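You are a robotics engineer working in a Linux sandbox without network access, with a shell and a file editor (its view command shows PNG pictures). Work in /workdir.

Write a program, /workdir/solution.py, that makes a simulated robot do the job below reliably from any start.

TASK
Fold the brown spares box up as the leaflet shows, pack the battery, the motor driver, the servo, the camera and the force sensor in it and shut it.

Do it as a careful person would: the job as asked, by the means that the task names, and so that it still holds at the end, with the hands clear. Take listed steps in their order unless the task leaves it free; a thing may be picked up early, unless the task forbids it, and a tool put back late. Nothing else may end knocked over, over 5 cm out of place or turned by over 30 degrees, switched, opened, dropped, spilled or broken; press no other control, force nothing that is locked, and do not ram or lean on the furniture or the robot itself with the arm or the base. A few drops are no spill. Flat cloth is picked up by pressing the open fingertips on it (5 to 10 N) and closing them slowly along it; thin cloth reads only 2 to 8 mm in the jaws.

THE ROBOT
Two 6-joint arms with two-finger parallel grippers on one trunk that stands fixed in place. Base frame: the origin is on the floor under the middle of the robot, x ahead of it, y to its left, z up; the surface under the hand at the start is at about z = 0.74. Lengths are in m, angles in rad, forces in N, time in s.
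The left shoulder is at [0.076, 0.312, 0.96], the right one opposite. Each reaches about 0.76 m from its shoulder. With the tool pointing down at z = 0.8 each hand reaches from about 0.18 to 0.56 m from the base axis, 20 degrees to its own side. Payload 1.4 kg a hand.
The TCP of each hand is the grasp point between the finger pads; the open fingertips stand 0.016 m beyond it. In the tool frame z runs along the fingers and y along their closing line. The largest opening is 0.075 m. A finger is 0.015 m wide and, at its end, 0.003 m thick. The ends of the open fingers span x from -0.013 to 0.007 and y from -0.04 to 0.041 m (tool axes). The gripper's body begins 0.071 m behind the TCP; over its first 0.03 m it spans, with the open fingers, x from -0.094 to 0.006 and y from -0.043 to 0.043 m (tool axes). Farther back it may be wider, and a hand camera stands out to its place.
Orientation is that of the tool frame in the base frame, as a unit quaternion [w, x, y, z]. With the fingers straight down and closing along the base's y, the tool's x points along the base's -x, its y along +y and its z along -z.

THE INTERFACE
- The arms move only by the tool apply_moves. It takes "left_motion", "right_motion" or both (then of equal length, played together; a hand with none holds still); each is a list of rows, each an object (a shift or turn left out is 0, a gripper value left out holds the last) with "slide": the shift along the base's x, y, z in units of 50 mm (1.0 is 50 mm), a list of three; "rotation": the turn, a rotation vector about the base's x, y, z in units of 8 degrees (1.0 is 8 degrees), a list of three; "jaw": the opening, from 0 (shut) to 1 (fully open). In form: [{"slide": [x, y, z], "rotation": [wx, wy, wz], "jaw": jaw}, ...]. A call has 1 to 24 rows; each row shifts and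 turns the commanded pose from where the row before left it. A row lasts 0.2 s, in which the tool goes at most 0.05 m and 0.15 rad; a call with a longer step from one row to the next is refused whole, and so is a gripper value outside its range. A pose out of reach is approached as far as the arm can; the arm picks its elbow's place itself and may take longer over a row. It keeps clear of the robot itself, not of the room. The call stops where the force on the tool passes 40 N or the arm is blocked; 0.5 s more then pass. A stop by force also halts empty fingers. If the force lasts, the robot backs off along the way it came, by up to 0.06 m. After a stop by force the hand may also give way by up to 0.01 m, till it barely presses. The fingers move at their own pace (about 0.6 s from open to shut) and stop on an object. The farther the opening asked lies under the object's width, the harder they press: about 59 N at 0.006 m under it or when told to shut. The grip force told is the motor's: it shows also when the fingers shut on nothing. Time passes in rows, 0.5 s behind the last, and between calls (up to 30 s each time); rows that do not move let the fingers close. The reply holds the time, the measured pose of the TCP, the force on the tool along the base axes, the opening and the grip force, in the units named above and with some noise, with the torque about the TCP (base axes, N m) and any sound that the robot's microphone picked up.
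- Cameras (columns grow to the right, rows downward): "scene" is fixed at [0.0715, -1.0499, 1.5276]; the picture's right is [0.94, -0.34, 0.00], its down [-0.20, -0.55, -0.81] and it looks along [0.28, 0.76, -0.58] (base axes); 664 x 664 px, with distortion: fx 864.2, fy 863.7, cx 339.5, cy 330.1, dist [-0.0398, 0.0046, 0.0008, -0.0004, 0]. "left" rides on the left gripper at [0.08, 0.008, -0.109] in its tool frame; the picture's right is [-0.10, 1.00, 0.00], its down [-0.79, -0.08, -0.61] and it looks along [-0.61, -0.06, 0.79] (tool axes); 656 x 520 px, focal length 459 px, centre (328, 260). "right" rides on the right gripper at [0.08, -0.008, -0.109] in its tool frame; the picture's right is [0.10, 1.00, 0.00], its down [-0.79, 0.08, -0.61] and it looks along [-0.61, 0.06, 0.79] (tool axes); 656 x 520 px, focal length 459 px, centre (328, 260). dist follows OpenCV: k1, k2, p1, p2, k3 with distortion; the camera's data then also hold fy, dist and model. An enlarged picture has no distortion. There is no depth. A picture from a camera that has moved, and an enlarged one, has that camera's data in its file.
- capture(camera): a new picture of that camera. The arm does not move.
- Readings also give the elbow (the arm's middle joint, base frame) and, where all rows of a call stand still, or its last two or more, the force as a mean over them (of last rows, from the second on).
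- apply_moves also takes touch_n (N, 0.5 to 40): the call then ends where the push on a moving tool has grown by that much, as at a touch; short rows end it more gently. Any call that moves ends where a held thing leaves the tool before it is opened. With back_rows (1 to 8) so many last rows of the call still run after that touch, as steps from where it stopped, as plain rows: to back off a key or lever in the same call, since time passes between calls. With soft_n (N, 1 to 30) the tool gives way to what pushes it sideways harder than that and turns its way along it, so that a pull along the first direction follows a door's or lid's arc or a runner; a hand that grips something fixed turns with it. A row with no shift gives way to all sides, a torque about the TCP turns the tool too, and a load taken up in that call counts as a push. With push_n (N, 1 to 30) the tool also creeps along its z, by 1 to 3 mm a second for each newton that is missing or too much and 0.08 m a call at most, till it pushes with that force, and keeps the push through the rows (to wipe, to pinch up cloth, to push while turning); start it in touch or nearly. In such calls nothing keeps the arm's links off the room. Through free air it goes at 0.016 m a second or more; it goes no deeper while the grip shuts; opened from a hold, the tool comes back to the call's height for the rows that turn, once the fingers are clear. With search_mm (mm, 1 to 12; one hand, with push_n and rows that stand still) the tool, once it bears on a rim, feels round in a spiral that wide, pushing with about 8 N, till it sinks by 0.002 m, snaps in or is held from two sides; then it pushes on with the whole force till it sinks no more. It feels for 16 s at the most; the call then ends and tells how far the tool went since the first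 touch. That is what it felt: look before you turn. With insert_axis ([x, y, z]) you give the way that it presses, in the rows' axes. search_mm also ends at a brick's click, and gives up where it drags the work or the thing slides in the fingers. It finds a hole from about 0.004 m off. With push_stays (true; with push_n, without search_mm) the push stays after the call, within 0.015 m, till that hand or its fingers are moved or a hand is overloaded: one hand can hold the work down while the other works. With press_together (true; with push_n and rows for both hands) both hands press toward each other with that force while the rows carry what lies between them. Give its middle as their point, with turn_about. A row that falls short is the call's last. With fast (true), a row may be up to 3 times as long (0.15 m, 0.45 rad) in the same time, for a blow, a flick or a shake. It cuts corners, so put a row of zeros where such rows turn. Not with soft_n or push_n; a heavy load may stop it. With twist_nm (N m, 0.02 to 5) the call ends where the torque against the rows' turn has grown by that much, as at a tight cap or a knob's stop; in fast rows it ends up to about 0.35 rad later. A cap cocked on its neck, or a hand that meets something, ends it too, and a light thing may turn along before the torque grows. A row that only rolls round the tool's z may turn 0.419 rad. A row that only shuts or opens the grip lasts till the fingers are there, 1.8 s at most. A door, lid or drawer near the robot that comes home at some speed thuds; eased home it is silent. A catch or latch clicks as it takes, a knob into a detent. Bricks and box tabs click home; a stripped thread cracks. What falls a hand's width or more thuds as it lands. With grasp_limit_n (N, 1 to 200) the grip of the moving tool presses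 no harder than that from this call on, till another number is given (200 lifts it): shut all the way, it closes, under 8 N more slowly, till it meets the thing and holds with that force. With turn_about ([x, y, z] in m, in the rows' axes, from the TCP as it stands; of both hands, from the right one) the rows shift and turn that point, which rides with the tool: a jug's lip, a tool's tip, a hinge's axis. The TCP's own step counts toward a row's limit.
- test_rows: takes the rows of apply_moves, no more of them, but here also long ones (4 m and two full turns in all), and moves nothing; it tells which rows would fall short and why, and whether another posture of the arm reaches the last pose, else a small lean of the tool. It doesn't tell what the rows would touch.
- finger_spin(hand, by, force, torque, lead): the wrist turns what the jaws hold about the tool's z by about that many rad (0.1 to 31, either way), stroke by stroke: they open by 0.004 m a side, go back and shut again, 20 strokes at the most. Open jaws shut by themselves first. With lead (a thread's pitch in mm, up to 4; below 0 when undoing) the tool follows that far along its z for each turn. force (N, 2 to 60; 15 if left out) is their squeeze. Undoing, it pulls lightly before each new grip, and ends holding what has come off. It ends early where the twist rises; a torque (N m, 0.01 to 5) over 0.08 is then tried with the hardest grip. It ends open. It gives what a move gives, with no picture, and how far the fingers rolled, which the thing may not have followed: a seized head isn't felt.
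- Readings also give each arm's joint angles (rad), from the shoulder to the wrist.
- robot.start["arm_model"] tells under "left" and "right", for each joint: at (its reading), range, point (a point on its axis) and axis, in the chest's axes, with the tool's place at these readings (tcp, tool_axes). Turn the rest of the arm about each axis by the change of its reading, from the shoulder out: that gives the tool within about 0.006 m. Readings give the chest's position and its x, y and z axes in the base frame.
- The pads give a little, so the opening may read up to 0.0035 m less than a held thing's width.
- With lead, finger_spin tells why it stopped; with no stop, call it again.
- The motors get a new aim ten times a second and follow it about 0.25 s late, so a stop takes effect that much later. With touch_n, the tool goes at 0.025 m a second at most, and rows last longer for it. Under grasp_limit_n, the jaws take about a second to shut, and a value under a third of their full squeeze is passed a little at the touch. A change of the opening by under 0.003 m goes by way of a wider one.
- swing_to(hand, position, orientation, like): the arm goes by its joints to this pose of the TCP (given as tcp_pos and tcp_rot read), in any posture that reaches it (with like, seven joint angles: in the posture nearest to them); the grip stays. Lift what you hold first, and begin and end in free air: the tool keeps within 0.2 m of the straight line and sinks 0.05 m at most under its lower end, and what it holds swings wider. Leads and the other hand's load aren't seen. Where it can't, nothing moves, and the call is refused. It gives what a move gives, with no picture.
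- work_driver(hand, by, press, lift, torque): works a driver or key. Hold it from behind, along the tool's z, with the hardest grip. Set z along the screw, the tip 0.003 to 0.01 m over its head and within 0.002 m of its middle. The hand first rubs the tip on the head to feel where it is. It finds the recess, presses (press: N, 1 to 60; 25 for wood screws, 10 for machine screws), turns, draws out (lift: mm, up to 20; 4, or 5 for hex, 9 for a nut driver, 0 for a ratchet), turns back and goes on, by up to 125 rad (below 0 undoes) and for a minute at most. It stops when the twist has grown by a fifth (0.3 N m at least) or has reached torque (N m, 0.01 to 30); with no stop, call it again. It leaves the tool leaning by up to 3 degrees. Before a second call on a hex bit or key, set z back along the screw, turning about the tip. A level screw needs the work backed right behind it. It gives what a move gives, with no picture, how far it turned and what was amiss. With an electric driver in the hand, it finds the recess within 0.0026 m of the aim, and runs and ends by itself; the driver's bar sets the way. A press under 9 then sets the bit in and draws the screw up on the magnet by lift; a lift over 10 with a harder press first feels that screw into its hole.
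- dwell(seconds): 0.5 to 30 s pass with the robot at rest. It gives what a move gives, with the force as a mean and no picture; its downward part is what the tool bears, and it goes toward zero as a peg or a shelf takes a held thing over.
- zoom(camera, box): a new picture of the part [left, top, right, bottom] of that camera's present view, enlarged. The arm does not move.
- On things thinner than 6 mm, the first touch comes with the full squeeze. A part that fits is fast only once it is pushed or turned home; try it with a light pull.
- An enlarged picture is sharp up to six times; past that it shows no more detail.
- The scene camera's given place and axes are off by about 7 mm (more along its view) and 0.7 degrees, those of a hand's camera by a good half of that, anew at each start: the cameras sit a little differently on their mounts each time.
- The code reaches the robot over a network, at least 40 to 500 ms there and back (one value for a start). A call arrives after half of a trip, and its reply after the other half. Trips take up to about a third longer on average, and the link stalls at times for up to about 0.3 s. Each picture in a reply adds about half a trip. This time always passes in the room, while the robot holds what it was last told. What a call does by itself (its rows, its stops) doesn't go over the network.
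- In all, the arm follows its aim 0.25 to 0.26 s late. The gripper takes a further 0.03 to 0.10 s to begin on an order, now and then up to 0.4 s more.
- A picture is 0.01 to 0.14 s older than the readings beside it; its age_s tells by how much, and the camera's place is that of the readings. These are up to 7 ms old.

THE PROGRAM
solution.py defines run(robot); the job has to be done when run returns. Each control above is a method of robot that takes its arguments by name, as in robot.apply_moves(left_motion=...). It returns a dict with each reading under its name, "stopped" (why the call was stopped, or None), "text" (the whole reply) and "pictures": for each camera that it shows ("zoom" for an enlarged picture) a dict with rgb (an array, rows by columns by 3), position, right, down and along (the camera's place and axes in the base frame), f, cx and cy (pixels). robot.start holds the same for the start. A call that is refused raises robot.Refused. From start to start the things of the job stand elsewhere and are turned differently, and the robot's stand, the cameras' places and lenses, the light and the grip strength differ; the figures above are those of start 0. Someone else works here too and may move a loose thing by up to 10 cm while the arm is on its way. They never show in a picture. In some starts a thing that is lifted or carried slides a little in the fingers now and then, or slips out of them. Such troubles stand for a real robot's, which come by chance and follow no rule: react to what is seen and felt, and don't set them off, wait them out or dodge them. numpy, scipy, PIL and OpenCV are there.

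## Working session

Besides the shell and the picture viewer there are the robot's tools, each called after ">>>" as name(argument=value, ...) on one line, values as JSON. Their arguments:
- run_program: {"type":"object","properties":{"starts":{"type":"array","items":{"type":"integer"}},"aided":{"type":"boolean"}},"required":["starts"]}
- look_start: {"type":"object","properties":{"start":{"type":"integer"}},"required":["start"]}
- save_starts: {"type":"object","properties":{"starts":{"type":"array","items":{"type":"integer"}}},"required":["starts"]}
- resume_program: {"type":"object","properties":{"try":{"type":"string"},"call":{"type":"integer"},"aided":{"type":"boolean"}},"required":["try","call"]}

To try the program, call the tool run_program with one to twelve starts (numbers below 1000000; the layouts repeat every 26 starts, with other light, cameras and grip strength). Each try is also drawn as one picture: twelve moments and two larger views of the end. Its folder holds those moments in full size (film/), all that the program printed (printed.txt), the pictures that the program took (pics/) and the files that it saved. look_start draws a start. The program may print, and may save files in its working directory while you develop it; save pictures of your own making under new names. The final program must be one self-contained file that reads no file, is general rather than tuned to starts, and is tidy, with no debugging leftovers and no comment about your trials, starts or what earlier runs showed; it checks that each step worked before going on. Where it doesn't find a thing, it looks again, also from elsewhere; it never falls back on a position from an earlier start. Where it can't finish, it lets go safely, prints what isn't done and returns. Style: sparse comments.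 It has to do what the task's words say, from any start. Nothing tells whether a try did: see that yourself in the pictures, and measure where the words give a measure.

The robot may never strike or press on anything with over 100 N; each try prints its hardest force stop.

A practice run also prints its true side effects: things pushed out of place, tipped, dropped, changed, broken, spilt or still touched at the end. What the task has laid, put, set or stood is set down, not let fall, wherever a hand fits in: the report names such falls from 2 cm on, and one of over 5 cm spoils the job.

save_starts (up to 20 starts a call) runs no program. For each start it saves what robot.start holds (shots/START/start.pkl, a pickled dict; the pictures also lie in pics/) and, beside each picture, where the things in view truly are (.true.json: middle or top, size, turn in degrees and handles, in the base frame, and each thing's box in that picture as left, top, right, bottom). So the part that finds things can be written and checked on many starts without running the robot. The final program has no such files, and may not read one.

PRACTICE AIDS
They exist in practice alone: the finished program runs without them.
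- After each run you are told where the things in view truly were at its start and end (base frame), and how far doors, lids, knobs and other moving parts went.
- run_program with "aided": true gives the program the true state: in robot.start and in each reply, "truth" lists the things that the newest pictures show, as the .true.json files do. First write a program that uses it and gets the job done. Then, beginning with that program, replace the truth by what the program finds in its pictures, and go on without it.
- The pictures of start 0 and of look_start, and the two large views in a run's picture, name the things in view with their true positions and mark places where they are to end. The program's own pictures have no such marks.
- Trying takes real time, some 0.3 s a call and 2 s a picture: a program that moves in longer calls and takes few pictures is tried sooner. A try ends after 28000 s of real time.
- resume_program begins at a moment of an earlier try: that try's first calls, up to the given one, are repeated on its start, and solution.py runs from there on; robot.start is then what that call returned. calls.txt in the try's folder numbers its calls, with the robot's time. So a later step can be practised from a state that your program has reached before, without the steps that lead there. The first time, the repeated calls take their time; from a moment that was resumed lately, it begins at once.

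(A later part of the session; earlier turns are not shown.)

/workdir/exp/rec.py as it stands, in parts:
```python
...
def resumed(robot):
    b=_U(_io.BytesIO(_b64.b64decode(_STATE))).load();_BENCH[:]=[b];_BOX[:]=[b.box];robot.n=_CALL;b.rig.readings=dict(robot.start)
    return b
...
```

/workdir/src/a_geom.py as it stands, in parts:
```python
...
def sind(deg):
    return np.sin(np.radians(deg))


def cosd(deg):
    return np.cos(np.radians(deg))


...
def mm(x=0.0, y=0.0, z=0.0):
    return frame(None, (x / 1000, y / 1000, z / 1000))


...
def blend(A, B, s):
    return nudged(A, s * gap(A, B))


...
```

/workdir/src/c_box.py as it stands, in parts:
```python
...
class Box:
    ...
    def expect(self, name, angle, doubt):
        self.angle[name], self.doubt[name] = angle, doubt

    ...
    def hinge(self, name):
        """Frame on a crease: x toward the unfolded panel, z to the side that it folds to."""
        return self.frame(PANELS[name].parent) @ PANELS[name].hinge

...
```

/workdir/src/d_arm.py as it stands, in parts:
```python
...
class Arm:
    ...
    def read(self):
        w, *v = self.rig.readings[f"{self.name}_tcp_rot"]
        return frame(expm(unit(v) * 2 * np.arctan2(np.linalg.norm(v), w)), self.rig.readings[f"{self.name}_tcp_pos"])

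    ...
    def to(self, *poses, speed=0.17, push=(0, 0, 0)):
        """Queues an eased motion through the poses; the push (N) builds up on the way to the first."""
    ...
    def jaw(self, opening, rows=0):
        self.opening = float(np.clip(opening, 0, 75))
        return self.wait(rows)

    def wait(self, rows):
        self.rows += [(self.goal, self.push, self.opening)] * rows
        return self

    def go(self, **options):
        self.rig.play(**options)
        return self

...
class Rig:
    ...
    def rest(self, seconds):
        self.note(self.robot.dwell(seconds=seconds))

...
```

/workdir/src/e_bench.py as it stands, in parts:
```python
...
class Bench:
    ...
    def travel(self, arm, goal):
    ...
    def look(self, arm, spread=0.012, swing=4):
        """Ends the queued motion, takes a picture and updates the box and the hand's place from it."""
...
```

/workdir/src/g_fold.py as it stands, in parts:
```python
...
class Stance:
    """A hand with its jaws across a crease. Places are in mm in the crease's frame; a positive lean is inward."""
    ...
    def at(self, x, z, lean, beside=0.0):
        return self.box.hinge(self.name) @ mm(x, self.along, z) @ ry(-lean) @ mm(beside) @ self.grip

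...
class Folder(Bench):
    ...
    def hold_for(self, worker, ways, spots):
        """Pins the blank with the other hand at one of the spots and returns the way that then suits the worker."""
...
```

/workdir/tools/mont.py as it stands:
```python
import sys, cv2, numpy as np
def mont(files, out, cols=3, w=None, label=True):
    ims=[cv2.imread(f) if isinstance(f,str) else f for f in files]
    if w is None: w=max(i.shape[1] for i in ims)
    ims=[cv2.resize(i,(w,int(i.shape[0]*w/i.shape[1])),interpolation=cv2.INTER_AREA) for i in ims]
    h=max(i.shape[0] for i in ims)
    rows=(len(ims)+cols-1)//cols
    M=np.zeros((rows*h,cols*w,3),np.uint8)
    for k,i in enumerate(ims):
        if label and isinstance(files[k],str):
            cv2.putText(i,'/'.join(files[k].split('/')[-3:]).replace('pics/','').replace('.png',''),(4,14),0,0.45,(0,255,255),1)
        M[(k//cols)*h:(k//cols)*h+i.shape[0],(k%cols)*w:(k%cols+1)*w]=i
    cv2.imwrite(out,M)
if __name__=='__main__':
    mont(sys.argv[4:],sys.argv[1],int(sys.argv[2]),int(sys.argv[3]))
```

>>> resume_program(try="037_start7", call=121, aided=true)

```text
start 7: the program ran to its end; ended at 322 s after 15 calls; force stops 1, the hardest at 42 N; side effects: spares is still touched; spares roll is still touched; spares inner is still touched; picture: runs/041_start7/film.png
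truly, at the start (base frame, m): brown spares box middle [0.429, -0.003, 0.741], turned 4.0 degrees; battery middle [0.605, 0.455, 0.749], turned 95.0 degrees; brown spares box inside top [0.428, -0.001, 0.743], turned 4.0 degrees; motor driver middle [0.534, 0.351, 0.749], turned -92.0 degrees; servo middle [0.293, -0.195, 0.75], turned -96.0 degrees; camera middle [0.519, -0.249, 0.75], turned -110.0 degrees; force sensor middle [0.336, 0.433, 0.749], turned -4.0 degrees; brown spares box left lid wing middle [0.309, 0.209, 0.741], turned to 0.0 degrees (shut 90.0, open 0.0); brown spares box lid middle [0.415, 0.213, 0.741], turned to 0.0 degrees (shut 90.0, open 0.0); brown spares box left back ear middle [0.306, 0.099, 0.741], turned to 0.0 degrees (shut 90.0, open 0.0); brown spares box lid flap middle [0.408, 0.313, 0.741], turned to 0.0 degrees (shut 90.0, open 0.0); brown spares box back wall middle [0.421, 0.107, 0.741], turned to -0.0 degrees (shut 90.0, open 0.0); brown spares box right lid wing middle [0.52, 0.223, 0.741], turned to 0.0 degrees (shut 90.0, open 0.0); brown spares box left side middle [0.313, -0.011, 0.741], turned to 0.0 degrees (shut 90.0, open 0.0); brown spares box right back ear middle [0.537, 0.114, 0.741], turned to 0.0 degrees (shut 90.0, open 0.0); top tool chest drawer middle [0.611, -0.7, 0.872], slid to 0.0 (shut 0.0, open 0.375)
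truly, at the end (base frame, m): brown spares box middle [0.366, 0.005, 0.741], turned 2.0 degrees; battery middle [0.605, 0.455, 0.749], turned 95.0 degrees; brown spares box inside top [0.366, 0.007, 0.743], turned 2.0 degrees; motor driver middle [0.534, 0.351, 0.749], turned -92.0 degrees; camera middle [0.519, -0.249, 0.75], turned -110.0 degrees; force sensor middle [0.336, 0.433, 0.749], turned -4.0 degrees; brown spares box wall top middle [0.369, -0.076, 0.791], turned to 67.5 degrees (shut 90.0, open 0.0); brown spares box inner wall middle [0.368, -0.049, 0.793], turned to 18.6 degrees (shut 90.0, open 0.0); brown spares box front wall middle [0.369, -0.08, 0.766], turned to 92.2 degrees (shut 90.0, open 0.0); brown spares box left back ear middle [0.295, 0.093, 0.768], turned to 75.0 degrees (shut 90.0, open 0.0); brown spares box back wall middle [0.362, 0.116, 0.742], turned to 0.3 degrees (shut 90.0, open 0.0); brown spares box left side middle [0.272, 0.001, 0.766], turned to 84.1 degrees (shut 90.0, open 0.0); brown spares box right back ear middle [0.43, 0.098, 0.768], turned to 75.0 degrees (shut 90.0, open 0.0); brown spares box right side middle [0.46, 0.009, 0.766], turned to 84.4 degrees (shut 90.0, open 0.0); brown spares box lid middle [0.358, 0.221, 0.742], turned to -0.3 degrees (shut 90.0, open 0.0); brown spares box left lid wing middle [0.252, 0.22, 0.742], turned to 0.2 degrees (shut 90.0, open 0.0)
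truly, parts that move: brown spares box left lid wing turns from 90 (shut) to 0 (open) degrees: 0 at the start, 0 to 0.3 on the way, 0.2 at the end; brown spares box lid turns from 90 (shut) to 0 (open) degrees: 0 at the start, -0.3 to 0 on the way, -0.3 at the end; brown spares box left back ear turns from 90 (shut) to 0 (open) degrees: 0 at the start, 0 to 75 on the way, 75 at the end; brown spares box lid flap turns from 90 (shut) to 0 (open) degrees: 0 at the start, 0 to 0 on the way, 0 at the end; brown spares box back wall turns from 90 (shut) to 0 (open) degrees: -0 at the start, -0 to 0.3 on the way, 0.3 at the end; brown spares box right lid wing turns from 90 (shut) to 0 (open) degrees: 0 at the start, 0 to 0.1 on the way, 0.1 at the end; brown spares box left side turns from 90 (shut) to 0 (open) degrees: 0 at the start, 0 to 84.2 on the way, 84.1 at the end; brown spares box right back ear turns from 90 (shut) to 0 (open) degrees: 0 at the start, 0 to 75 on the way, 75 at the end
```

```bash
cd /workdir; ./lg | grep -v score; d=$(ls -d runs/*|tail -1); python3 tools/mont.py v/a.png 4 400 $d/pics/*.png
```

```text
#121 t287 | box 366,6,2 wt=20 lbe=75 lfe=76 rfe=72 rbe=75
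  #122 fit 55/57 box 369,12,4.1 cam -0,-0,-0,2,1,-0 wt=10~2(20) iw=10~3(-1)
hold 1 69 0.036562767597714506 False
#124 t294 l -30,40,3 d -2,1,-1 F -1,4,28 w75.1 | box 366,6,2 ls=78 rs=77
#125 t295 l -30,40,3 d -1,-0,1 F -3,5,25 w75.1 | box 366,6,2
#127 t309 r 0,-166,91 d 0,-0,-5 F -0,-0,-1 w50.3 | box 366,6,2 iw=7 wt=24
  #128 fit 78/91 box 369,10,4.2 cam 0,-0,-0,0,-0,-0 fw=0~1(0) wt=20~4(24) iw=11~4(7)
#130 t315 r 0,-78,65 d 1,1,3 F -3,-3,5 w45.1 | box 366,5,2 iw=19 wt=64 fw=76 lfe=97 rfe=100 ls=76 rs=74
#131 t317 r 0,-64,49 d 1,4,5 F -2,-4,11 w50.1 | box 366,5,2 fw=93 lfe=122 rfe=126 ls=83 rs=82
#132 t318 r 0,-65,41 d 1,5,9 F 2,-2,19 w48.1 | box 366,5,2 iw=30 wt=58 rs=83
#133 t320 r 0,-68,36 d -0,7,12 F 3,1,24 w43.4 | box 366,5,2 wt=59 ls=84
#134 t320 r 0,-72,31 d -2,7,15 F 3,2,29 w36.3 | box 366,5,2 iw=26 wt=62 rfe=124
#135 t321 r 0,-75,27 d -3,8,17 F 4,3,33 w29.4 | box 366,5,2 iw=22 wt=65 lfe=123 rs=84
   !! 136 ['stopped in row 1 (right hand): the force on the tool passed its limit at 42 N (the readings are from after the stop); the commanded pose is now the measured one']
#136 t322 r -0,-66,52 d 0,0,0 F 2,-1,14 w23.1 | box 366,5,2 iw=18 wt=68 fw=92 lfe=122 rfe=118
Traceback (most recent call last):
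  File "solution.py", line 1169, in run
    try: _run(R)
         ~~~~^^^
  File "solution.py", line 1096, in run
    b.roll_front()
    ~~~~~~~~~~~~^^
  File "solution.py", line 1067, in roll_front
    arm.jaw(opening).to(stance.at(3 - opening / 2, z, 0), speed=0.03).go()
    ~~~~~~~~~~~~~~~~~~~~~~~~~~~~~~~~~~~~~~~~~~~~~~~~~~~~~~~~~~~~~~~~~~~~^^
  File "solution.py", line 638, in go
    self.rig.play(**options)
    ~~~~~~~~~~~~~^^^^^^^^^^^
  File "solution.py", line 1134, in _p
    try: _play(s,**k)
         ~~~~~^^^^^^^
  File "solution.py", line 698, in play
    raise Stopped(trouble)
<run_path>.Stopped: stopped in row 1 (right hand): the force on the tool passed its limit at 42 N (the readings are from after the stop); the commanded pose is now the measured one
```

```bash
cd /workdir && cat > exp/f3.py <<'E'
def run(robot):
    b=resumed(robot)
    arm=b.right
    for name,forces in(('right side',(6,10,14,18,22)),('left side',(10,16,22,27))):
        ways=[]
        for flip in(90,-90):
            st=Stance(b.box,arm,name,0,flip,0)
            way=[st.at(30,65,-5,-15)]+[st.at(42*cosd(a)+1.5*sind(a),42*sind(a)-1.5*cosd(a),-5,-15) for a in(60,80,100,120,135,145,155)]
            ways.append((0,30,way))
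        way=b.hold_for(arm,ways,[(0,0,150)])
        b.travel(arm.jaw(30),way[0]).to(*way[1:6],speed=0.06).go()
        inward=-b.box.hinge(name)[:3,0]
        for i,f in enumerate(forces):
            arm.to(blend(way[5],way[7],f/27),speed=0.05,push=f*(0.2*inward+(0,0,-1))).wait(3).go()
        b.rig.rest(4)
        arm.to(*way[5:2:-1],speed=0.1).to(mm(z=20)@way[0]).jaw(75,1)
        b.box.expect(name,85,8)
        for e in('front','back'): b.box.expect(name[:-4]+e+' ear',-15,12)
        b.look(arm)
E
./mk f3 030 70
```

```text
(no output)
```

>>> resume_program(try="030_start7", call=70, aided=true)

```text
start 7: the program ran to its end; ended at 154 s after 0 calls; force stops 0; side effects: none; picture: runs/042_start7/film.png
truly, at the start (base frame, m): brown spares box middle [0.429, -0.003, 0.741], turned 4.0 degrees; battery middle [0.605, 0.455, 0.749], turned 95.0 degrees; brown spares box inside top [0.428, -0.001, 0.743], turned 4.0 degrees; motor driver middle [0.534, 0.351, 0.749], turned -92.0 degrees; servo middle [0.293, -0.195, 0.75], turned -96.0 degrees; camera middle [0.519, -0.249, 0.75], turned -110.0 degrees; force sensor middle [0.336, 0.433, 0.749], turned -4.0 degrees; brown spares box left lid wing middle [0.309, 0.209, 0.741], turned to 0.0 degrees (shut 90.0, open 0.0); brown spares box lid middle [0.415, 0.213, 0.741], turned to 0.0 degrees (shut 90.0, open 0.0); brown spares box left back ear middle [0.306, 0.099, 0.741], turned to 0.0 degrees (shut 90.0, open 0.0); brown spares box lid flap middle [0.408, 0.313, 0.741], turned to 0.0 degrees (shut 90.0, open 0.0); brown spares box back wall middle [0.421, 0.107, 0.741], turned to -0.0 degrees (shut 90.0, open 0.0); brown spares box right lid wing middle [0.52, 0.223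, 0.741], turned to 0.0 degrees (shut 90.0, open 0.0); brown spares box left side middle [0.313, -0.011, 0.741], turned to 0.0 degrees (shut 90.0, open 0.0); brown spares box right back ear middle [0.537, 0.114, 0.741], turned to 0.0 degrees (shut 90.0, open 0.0); top tool chest drawer middle [0.611, -0.7, 0.872], slid to 0.0 (shut 0.0, open 0.375)
truly, at the end (base frame, m): brown spares box middle [0.369, -0.001, 0.742], turned 2.0 degrees; battery middle [0.605, 0.455, 0.749], turned 95.0 degrees; brown spares box inside top [0.368, 0.001, 0.743], turned 2.0 degrees; motor driver middle [0.534, 0.351, 0.749], turned -92.0 degrees; servo middle [0.27, -0.201, 0.75], turned -75.0 degrees; camera middle [0.519, -0.249, 0.75], turned -110.0 degrees; force sensor middle [0.336, 0.433, 0.749], turned -4.0 degrees; brown spares box left side middle [0.273, -0.005, 0.765], turned to 79.7 degrees (shut 90.0, open 0.0); brown spares box left front ear middle [0.277, -0.117, 0.765], turned to -0.9 degrees (shut 90.0, open 0.0); brown spares box back wall middle [0.364, 0.11, 0.742], turned to -0.0 degrees (shut 90.0, open 0.0); brown spares box front wall middle [0.373, -0.111, 0.742], turned to 0.2 degrees (shut 90.0, open 0.0); brown spares box wall top middle [0.374, -0.139, 0.742], turned to 0.1 degrees (shut 90.0, open 0.0); brown spares box right side middle [0.466, 0.003, 0.765], turned to 76.5 degrees (shut 90.0, open 0.0); brown spares box inner wall middle [0.375, -0.166, 0.742], turned to 0.0 degrees (shut 90.0, open 0.0); brown spares box right back ear middle [0.462, 0.113, 0.765], turned to -1.0 degrees (shut 90.0, open 0.0); brown spares box right front ear middle [0.471, -0.109, 0.765], turned to -0.9 degrees (shut 90.0, open 0.0)
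truly, parts that move: brown spares box left lid wing turns from 90 (shut) to 0 (open) degrees: 0 at the start, 0 to 0 on the way, 0 at the end; brown spares box lid turns from 90 (shut) to 0 (open) degrees: 0 at the start, 0 to 0 on the way, 0 at the end; brown spares box left back ear turns from 90 (shut) to 0 (open) degrees: 0 at the start, -0.9 to 0 on the way, -0.9 at the end; brown spares box lid flap turns from 90 (shut) to 0 (open) degrees: 0 at the start, 0 to 0 on the way, 0 at the end; brown spares box back wall turns from 90 (shut) to 0 (open) degrees: -0 at the start, -0 to -0 on the way, -0 at the end; brown spares box right lid wing turns from 90 (shut) to 0 (open) degrees: 0 at the start, 0 to 0 on the way, 0 at the end; brown spares box left side turns from 90 (shut) to 0 (open) degrees: 0 at the start, 0 to 79.7 on the way, 79.7 at the end; brown spares box right back ear turns from 90 (shut) to 0 (open) degrees: 0 at the start, -1 to 0 on the way, -1 at the end
```

```bash
cd /workdir; ./lg | grep -v score; d=$(ls -d runs/*|tail -1); python3 tools/mont.py v/a.png 4 400 $d/pics/*.png
```

```text
Traceback (most recent call last):
  File "solution.py", line 1184, in run
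    try: _run(R)
         ~~~~^^^
  File "solution.py", line 1102, in run
    way=b.hold_for(arm,ways,[(0,0,150)])
  File "solution.py", line 998, in hold_for
    raise Failed("the hands cannot both reach the blank")
<run_path>.Failed: the hands cannot both reach the blank
[ WARN:0@0.005] global loadsave.cpp:275 findDecoder imread_('runs/042_start7/pics/*.png'): can't open/read file: check file path/integrity
Traceback (most recent call last):
  File "/workdir/tools/mont.py", line 15, in <module>
    mont(sys.argv[4:],sys.argv[1],int(sys.argv[2]),int(sys.argv[3]))
    ~~~~^^^^^^^^^^^^^^^^^^^^^^^^^^^^^^^^^^^^^^^^^^^^^^^^^^^^^^^^^^^^
  File "/workdir/tools/mont.py", line 5, in mont
    ims=[cv2.resize(i,(w,int(i.shape[0]*w/i.shape[1])),interpolation=cv2.INTER_AREA) for i in ims]
                             ^^^^^^^
AttributeError: 'NoneType' object has no attribute 'shape'
```

```bash
cd /workdir && cat tools/dry.py; python3 - <<'E'
s=open('exp/f3.py').read()
s=s.replace("""        for flip in(90,-90):
            st=Stance(b.box,arm,name,0,flip,0)""","""        for flip,along,sway in itertools.product((90,-90),(0,-25,25),(0,-10,10,-20,20)):
            st=Stance(b.box,arm,name,along,flip,sway)""").replace("ways.append((0,30,way))","ways.append((st.cost,30,way))")
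open('exp/f3.py','w').write(s)
E
./mk f3 030 70
```

```text
import pickle,sys,numpy as np,os,runpy,tempfile
from scipy.spatial.transform import Rotation as Rot
class Robot:
    class Refused(Exception): pass
    def __init__(s,n):
        s.start=pickle.load(open('/workdir/runs/013_start7/log.pkl','rb'))[0][2]; s.s=dict(s.start)
        if len(sys.argv)>3:
            import glob
            for n,k,r in pickle.load(open(glob.glob(f'/workdir/runs/{int(sys.argv[3]):03d}_*/log.pkl')[0],'rb')): s.s.update(r)
            s.start=dict(s.s)
        s.s['text']='t:'; s.s['stopped']=None
    def apply_moves(s,**k):
        for h in('left','right'):
            for r in k.get(h+'_motion',[]):
                assert np.linalg.norm(r['slide'])<=1 and np.linalg.norm(r['rotation'])<=1.07
                w=list(s.s[h+'_tcp_rot']);q=(Rot.from_rotvec(np.radians(8)*np.array(r['rotation']))*Rot.from_quat(w[1:]+w[:1])).as_quat()
                s.s[h+'_tcp_rot']=[q[3],*q[:3]];s.s[h+'_tcp_pos']=np.array(s.s[h+'_tcp_pos'])+0.05*np.array(r['slide'])
        if len(sys.argv)>2:
            for t in s.s['truth']:
                if t['name']=='brown spares box': t['centre']=[float(sys.argv[1]),float(sys.argv[2]),.741]
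        return dict(s.s)
    def capture(s,**k): return s.apply_moves()
    dwell=zoom=test_rows=capture
os.chdir('/tmp');runpy.run_path('/workdir/solution.py')['run'](Robot(7));os.system('tail -n 14 log.txt | grep -v "~~\\|\\^\\^" | cut -c1-160 | tail -n 9')
```

>>> resume_program(try="030_start7", call=70, aided=true)

```text
start 7: the program ran to its end; ended at 220 s after 27 calls; force stops 0; side effects: spares back is still touched; spares lid is still touched; picture: runs/043_start7/film.png
truly, at the start (base frame, m): brown spares box middle [0.429, -0.003, 0.741], turned 4.0 degrees; battery middle [0.605, 0.455, 0.749], turned 95.0 degrees; brown spares box inside top [0.428, -0.001, 0.743], turned 4.0 degrees; motor driver middle [0.534, 0.351, 0.749], turned -92.0 degrees; servo middle [0.293, -0.195, 0.75], turned -96.0 degrees; camera middle [0.519, -0.249, 0.75], turned -110.0 degrees; force sensor middle [0.336, 0.433, 0.749], turned -4.0 degrees; brown spares box left lid wing middle [0.309, 0.209, 0.741], turned to 0.0 degrees (shut 90.0, open 0.0); brown spares box lid middle [0.415, 0.213, 0.741], turned to 0.0 degrees (shut 90.0, open 0.0); brown spares box left back ear middle [0.306, 0.099, 0.741], turned to 0.0 degrees (shut 90.0, open 0.0); brown spares box lid flap middle [0.408, 0.313, 0.741], turned to 0.0 degrees (shut 90.0, open 0.0); brown spares box back wall middle [0.421, 0.107, 0.741], turned to -0.0 degrees (shut 90.0, open 0.0); brown spares box right lid wing middle [0.52, 0.223, 0.741], turned to 0.0 degrees (shut 90.0, open 0.0); brown spares box left side middle [0.313, -0.011, 0.741], turned to 0.0 degrees (shut 90.0, open 0.0); brown spares box right back ear middle [0.537, 0.114, 0.741], turned to 0.0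 degrees (shut 90.0, open 0.0); top tool chest drawer middle [0.611, -0.7, 0.872], slid to 0.0 (shut 0.0, open 0.375)
truly, at the end (base frame, m): brown spares box middle [0.368, -0.001, 0.741], turned 2.0 degrees; battery middle [0.605, 0.455, 0.749], turned 95.0 degrees; brown spares box inside top [0.368, 0.001, 0.743], turned 2.0 degrees; motor driver middle [0.534, 0.351, 0.749], turned -92.0 degrees; servo middle [0.27, -0.201, 0.75], turned -75.0 degrees; camera middle [0.519, -0.249, 0.75], turned -110.0 degrees; brown spares box back wall middle [0.364, 0.11, 0.741], turned to -0.0 degrees (shut 90.0, open 0.0); brown spares box lid middle [0.36, 0.216, 0.741], turned to 0.0 degrees (shut 90.0, open 0.0); brown spares box left side middle [0.279, -0.004, 0.766], turned to 95.4 degrees (shut 90.0, open 0.0); brown spares box left front ear middle [0.264, -0.11, 0.767], turned to -41.2 degrees (shut 90.0, open 0.0); brown spares box right back ear middle [0.469, 0.11, 0.766], turned to -30.9 degrees (shut 90.0, open 0.0); brown spares box left back ear middle [0.257, 0.099, 0.767], turned to -41.3 degrees (shut 90.0, open 0.0); brown spares box right lid wing middle [0.465, 0.223, 0.742], turned to 0.3 degrees (shut 90.0, open 0.0); brown spares box left lid wing middle [0.254, 0.214, 0.742], turned to 0.2 degrees (shut 90.0, open 0.0); brown spares box front wall middle [0.373, -0.111, 0.742], turned to 0.1 degrees (shut 90.0, open 0.0); brown spares box lid flap middle [0.355, 0.316, 0.741], turned to 0.0 degrees (shut 90.0, open 0.0)
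truly, parts that move: brown spares box left lid wing turns from 90 (shut) to 0 (open) degrees: 0 at the start, 0 to 0.2 on the way, 0.2 at the end; brown spares box lid turns from 90 (shut) to 0 (open) degrees: 0 at the start, 0 to 0.1 on the way, 0 at the end; brown spares box left back ear turns from 90 (shut) to 0 (open) degrees: 0 at the start, -78.8 to 0 on the way, -41.3 at the end; brown spares box lid flap turns from 90 (shut) to 0 (open) degrees: 0 at the start, 0 to 0 on the way, 0 at the end; brown spares box back wall turns from 90 (shut) to 0 (open) degrees: -0 at the start, -0.1 to -0 on the way, -0 at the end; brown spares box right lid wing turns from 90 (shut) to 0 (open) degrees: 0 at the start, 0 to 0.3 on the way, 0.3 at the end; brown spares box left side turns from 90 (shut) to 0 (open) degrees: 0 at the start, 0 to 162.8 on the way, 95.4 at the end; brown spares box right back ear turns from 90 (shut) to 0 (open) degrees: 0 at the start, -61.6 to 0 on the way, -30.9 at the end
```

```bash
cd /workdir; ./lg | grep -v score; d=$(ls -d runs/*|tail -1); python3 tools/mont.py v/a.png 4 400 $d/pics/*.png
```

```text
hold 5 36 0.03690504483752259 False
#72 t162 l 0,150,3 d -3,5,-3 F -3,2,16 w74.7 | box 369,-1,2 ls=80 rs=76 rbe=-1
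#73 t164 l 0,150,3 d -4,5,-4 F -3,2,20 w74.5 | box 369,-1,2
#75 t170 r 48,0,34 d 6,-0,1 F 4,-1,4 w29.9 | box 369,-1,2 rs=121
#76 t172 r 46,-0,31 d 3,-3,-5 F -0,-1,4 w29.9 | box 369,-1,2 rs=134
#77 t173 r 45,-0,29 d 2,-3,-7 F 4,-1,10 w29.9 | box 369,-1,2 rs=138 rbe=-5 rfe=-4
#78 t175 r 43,0,28 d 1,-3,-7 F 3,-2,14 w29.8 | box 369,-1,2 rs=142 rbe=-11 rfe=-10
#79 t176 r 42,-0,26 d -1,-5,-9 F 2,-2,19 w30.1 | box 369,-1,2 rs=145 rbe=-18 rfe=-18
#80 t178 r 41,-0,24 d -3,-5,-12 F 3,-3,24 w30.1 | box 369,-1,2 rs=149 rbe=-27 rfe=-27
#82 t186 r 107,0,88 d 1,2,2 F 0,1,0 w74.9 | box 369,-1,2 rs=92 rbe=-31 rfe=-31
  #83 fit 170/188 box 375,6,4.0 cam -0,0,-0,-0,0,0 rs=91~1(92) rfe=-30~1(-31) rbe=-15~12(-31) ls=72~8
hold 15 37 0.04384485982403697 False
#84 t188 l -2,151,43 d 1,2,-1 F 1,-0,-3 w74.6 | box 368,-1,2
#85 t192 r -101,-370,200 d 1,-1,-1 F 3,0,1 w74.9 | box 368,-1,2
#87 t198 l -0,150,3 d -1,1,-3 F 3,-2,11 w74.5 | box 368,-1,2
#88 t199 l -0,150,3 d -2,2,-4 F 2,-0,22 w74.5 | box 368,-1,2
#90 t206 r -48,-25,34 d -8,-1,-0 F -6,-1,3 w29.8 | box 368,-1,2 ls=130
#91 t207 r -45,-25,29 d -7,-2,-1 F -2,0,15 w29.9 | box 368,-1,2 ls=141 lbe=-8 lfe=-7
#92 t209 r -43,-25,27 d -8,-2,-2 F -4,1,26 w29.9 | box 368,-1,2 ls=146 lbe=-19 lfe=-18
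#93 t210 r -41,-25,24 d -9,-3,-4 F -4,0,29 w29.9 | box 368,-1,2 ls=150 lbe=-29 lfe=-29
#94 t212 r -39,-25,22 d -12,-5,-7 F -6,1,33 w29.9 | box 368,-1,2 ls=153 lbe=-42 lfe=-42
#96 t220 r -107,-25,88 d 1,0,-2 F 2,1,-1 w75.2 | box 368,-1,2 ls=95 lbe=-41
  #97 fit 157/199 box 375,8,4.3 cam 0,0,-3,-14,-7,0 rbe=-29~4(-31) ls=94~1(95) lfe=-15~12(-41) lbe=-41~1(-41)
```

```bash
cd /workdir && cat tools/top.py tools/lay.py tools/util.py; ls shots; ./py tools/lay.py 2>&1 | tail -30
```

```text
import sys; sys.path.insert(0,'tools')
from flat import *
ims=[]
S=420
def px(x,y): return (int((0.6-y)*S),int((0.9-x)*S))
for s in map(int,sys.argv[1:]):
    st=pickle.load(open(f'shots/{s}/start.pkl','rb'));T={}
    for f in glob.glob(f'shots/{s}/pics/*.true.json'):
        for t in json.load(open(f))['things']: T[t['name']]=t
    v,u=np.mgrid[:int(.85*S),:int(1.15*S)]
    X=np.stack([0.9-v/S,0.6-u/S,0*u+0.74],-1)
    p=st['pictures']['scene'];p={k:np.array(x) for k,x in p.items()}
    uv=proj0(p,X).astype(np.float32); im=cv2.remap(p['rgb'][:,:,::-1].copy(),uv[...,0],uv[...,1],1)
    b=T['brown spares box'];a=np.radians(b['yaw']);R=np.array([[np.cos(a),-np.sin(a)],[np.sin(a),np.cos(a)]])
    for P in POLY: cv2.polylines(im,[np.array([px(*(R@q*1e-3+b['centre'][:2])) for q in np.array(P)])],True,(0,0,255))
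    for n in ['battery','motor driver','force sensor','servo','camera']:
        if n in T: cv2.circle(im,px(*T[n]['centre'][:2]),12,(0,255,0))
    for x in (0.2,0.4,0.6): cv2.line(im,px(x,1),px(x,-1),(255,200,0))
    cv2.line(im,px(0,0),px(1,0),(255,200,0))
    for y in(.3,-.3):cv2.circle(im,px(.06,y),int(.52*S),(255,0,255))
    cv2.putText(im,str(s),(5,25),0,0.8,(0,255,255),2); ims.append(im)
while len(ims)%4: ims.append(ims[0]*0)
cv2.imwrite('v/a.png',np.vstack([np.hstack(ims[i:i+4]) for i in range(0,len(ims),4)]))
import json,glob,pickle,sys
import numpy as np
allp={}
for s in sorted(int(d.split('/')[1]) for d in glob.glob('shots/*')):
    T={}
    for f in glob.glob(f'shots/{s}/pics/*.true.json'):
        for t in json.load(open(f))['things']: T[t['name']]=t
    st=pickle.load(open(f'shots/{s}/start.pkl','rb'))
    b=T['brown spares box']
    print(s,'box',b['centre'],b['yaw'],b['size'],'|',' '.join(f"{n[:3]}{T[n]['centre'][:2]}" for n in ['battery','motor driver','force sensor','servo','camera'] if n in T))
    print('    L',st['left_tcp_pos'],'R',st['right_tcp_pos'],'cam',st['pictures']['scene']['position'], [n for n in T if not n.startswith('brown') and n not in ['battery','motor driver','force sensor','servo','camera']])
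    a=np.radians(b['yaw']);R=np.array([[np.cos(a),np.sin(a),0],[-np.sin(a),np.cos(a),0],[0,0,1]])
    for n,t in T.items():
        if 'pivot' in t:
            allp.setdefault(n,[]).append(np.r_[R@(np.array(t['centre'])-b['centre']),R@(np.array(t['pivot'])-b['centre']),R@t['axis'],R@(np.array(t.get('handles',[b['centre']])[0])-b['centre']),t['shut_open']])
np.set_printoptions(precision=4,suppress=True,linewidth=200)
for n,v in allp.items(): print(n[17:],len(v),np.mean(v,0))
import numpy as np, cv2, json, pickle, glob, os
from scipy.spatial.transform import Rotation as Rot
np.set_printoptions(precision=4,suppress=True,linewidth=200)
def loadpic(f):
    p=json.load(open(f.replace('.png','.json'))); p['rgb']=cv2.imread(f)[:,:,::-1].copy()
    for k in('position','right','down','along'): p[k]=np.array(p[k])
    return p
def proj0(p,X):
    X=X-p['position']; z=X@p['along']
    return np.stack([p['cx']+p['f']*(X@p['right'])/z,p['cy']+p.get('fy',p['f'])*(X@p['down'])/z],-1)
def rundir(n): return glob.glob(f'/workdir/runs/{int(n):03d}_*')[0]
def loadrun(n):
    d=rundir(n); log=pickle.load(open(d+'/log.pkl','rb'))
    files=[f for f in sorted(glob.glob(d+'/pics/*.png'),key=lambda f:int(os.path.basename(f).split('_')[0]))]
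    n0=len(log[0][2]['pictures'])
    for f in files[:n0]:
        c=f.split('_')[-1][:-4]
        log[0][2]['pictures'][c]['file']=f
    k=n0
    for name,kw,r in log[1:]:
        for c in r['pictures']:
            if k<len(files): r['pictures'][c]['file']=files[k]
            k+=1
    return log
def withrgb(p):
    p=dict(p); p['rgb']=cv2.imread(p['file'])[:,:,::-1].copy(); return p
0
1
10
11
12
2
3
4
5
6
7
8
9
5 box [0.417, 0.04, 0.741] -167.0 [0.183, 0.173, 0.003] | bat[0.638, 0.213] mot[0.53, 0.43] for[0.37, 0.374] ser[0.284, -0.336] cam[0.278, -0.207]
    L [0.2848, 0.5704, 0.9535] R [0.2696, -0.0499, 0.9528] cam [-0.0332 -1.211   2.0099] []
6 box [0.493, -0.056, 0.741] 5.0 [0.183, 0.173, 0.003] | bat[0.562, 0.362] mot[0.703, 0.38] for[0.356, 0.337] ser[0.323, -0.168] cam[0.313, -0.285]
    L [0.2992, 0.5587, 0.9527] R [0.2543, -0.0999, 1.0126] cam [ 0.2079 -0.5433  1.4991] []
7 box [0.429, -0.003, 0.741] 4.0 [0.183, 0.173, 0.003] | bat[0.605, 0.455] mot[0.534, 0.351] for[0.336, 0.433] ser[0.293, -0.195] cam[0.519, -0.249]
    L [0.3315, 0.214, 0.9952] R [0.3741, -0.4519, 0.9499] cam [ 0.159  -0.0816  1.8906] ['top tool chest drawer']
8 box [0.458, 0.011, 0.741] 12.0 [0.183, 0.173, 0.003] | bat[0.361, 0.413] mot[0.624, 0.203] for[0.483, 0.374] ser[0.35, -0.261] cam[0.512, -0.279]
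    L [0.3021, 0.1412, 0.9975] R [0.3193, -0.0967, 0.9522] cam [-0.4991 -1.5026  2.0545] []
9 box [0.382, 0.043, 0.741] 6.0 [0.183, 0.173, 0.003] | mot[0.209, 0.203] for[0.52, 0.401] ser[0.228, -0.105] cam[0.234, -0.226]
    L [0.3135, 0.241, 1.0131] R [0.2732, -0.004, 0.9523] cam [-0.4389 -0.6805  2.1048] []
10 box [0.488, -0.067, 0.741] -10.0 [0.183, 0.173, 0.003] | bat[0.377, 0.331] mot[0.647, 0.394] for[0.727, 0.311] ser[0.356, -0.32] cam[0.499, -0.322]
    L [0.2491, 0.4767, 1.0213] R [0.2709, -0.4456, 0.9855] cam [-0.6766 -0.7843  1.9368] []
11 box [0.404, 0.109, 0.741] -8.0 [0.183, 0.173, 0.003] | bat[0.535, 0.482] mot[0.654, 0.443] for[0.388, 0.479] ser[0.401, -0.208] cam[0.492, -0.148]
    L [0.2315, 0.6101, 0.9526] R [0.2716, -0.0387, 0.9516] cam [ 0.1014 -0.8793  1.5343] []
12 box [0.377, 0.036, 0.741] 21.0 [0.183, 0.173, 0.003] | bat[0.303, 0.406] mot[0.572, 0.326] for[0.274, 0.534] ser[0.243, -0.243] cam[0.323, -0.25]
    L [0.3064, 0.248, 1.0096] R [0.3014, -0.3878, 0.9497] cam [ 0.1227 -1.05    1.5578] ['socket']
left side 9 [-0.1158  0.0001  0.     -0.0916  0.      0.      0.0009  1.0006  0.      0.      0.      0.     90.      0.    ]
left front ear 10 [-0.1157 -0.1125  0.     -0.1162 -0.0832  0.     -1.0005 -0.0009  0.     -0.1057 -0.1353  0.     90.      0.    ]
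left back ear 9 [-0.1156  0.1102  0.     -0.1164  0.0832  0.      1.0002 -0.002   0.     -0.1058  0.1308  0.     90.      0.    ]
front wall 10 [ 0.     -0.1105  0.     -0.     -0.0866  0.     -1.0012  0.      0.      0.      0.      0.     90.      0.    ]
back wall 9 [-0.      0.1109  0.      0.0001  0.0866  0.      1.0007 -0.0026  0.      0.      0.      0.     90.      0.    ]
wall top 10 [ 0.0001 -0.1381  0.      0.0001 -0.1345  0.     -1.0012  0.      0.      0.      0.      0.     90.      0.    ]
inner wall 10 [ 0.0001 -0.165   0.      0.0001 -0.1414  0.     -1.0012  0.      0.     -0.     -0.1805  0.     90.      0.    ]
right side 4 [ 0.1155 -0.0002  0.      0.0914 -0.0003  0.     -0.0037 -1.0015  0.      0.      0.      0.     90.      0.    ]
left lid wing 9 [-0.1058  0.2194  0.     -0.0874  0.2164  0.     -0.0006  0.9999  0.     -0.1194  0.2305  0.     90.      0.    ]
lid flap 7 [-0.0008  0.3175  0.     -0.0009  0.2977  0.      0.9992  0.0017  0.     -0.0008  0.3299  0.     90.      0.    ]
lid 8 [-0.0005  0.2165  0.     -0.0004  0.1344  0.      0.9998  0.0017  0.      0.      0.      0.     90.      0.    ]
right front ear 3 [ 0.1153 -0.1126  0.      0.1157 -0.0835  0.     -1.0012  0.0027  0.      0.1112 -0.1352  0.     90.      0.    ]
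right lid wing 4 [ 0.1057  0.2192  0.      0.0868  0.2162  0.     -0.0002 -1.0009  0.      0.1186  0.2303  0.     90.      0.    ]
right back ear 3 [ 0.1159  0.1096  0.      0.1163  0.0826  0.      1.0011 -0.0044  0.      0.1116  0.1302  0.     90.      0.    ]
```

```bash
cd /workdir && ./py tools/top.py 0 1 2 3 4 5 6 7 8 9 10 11
```

```text
(no output)
```

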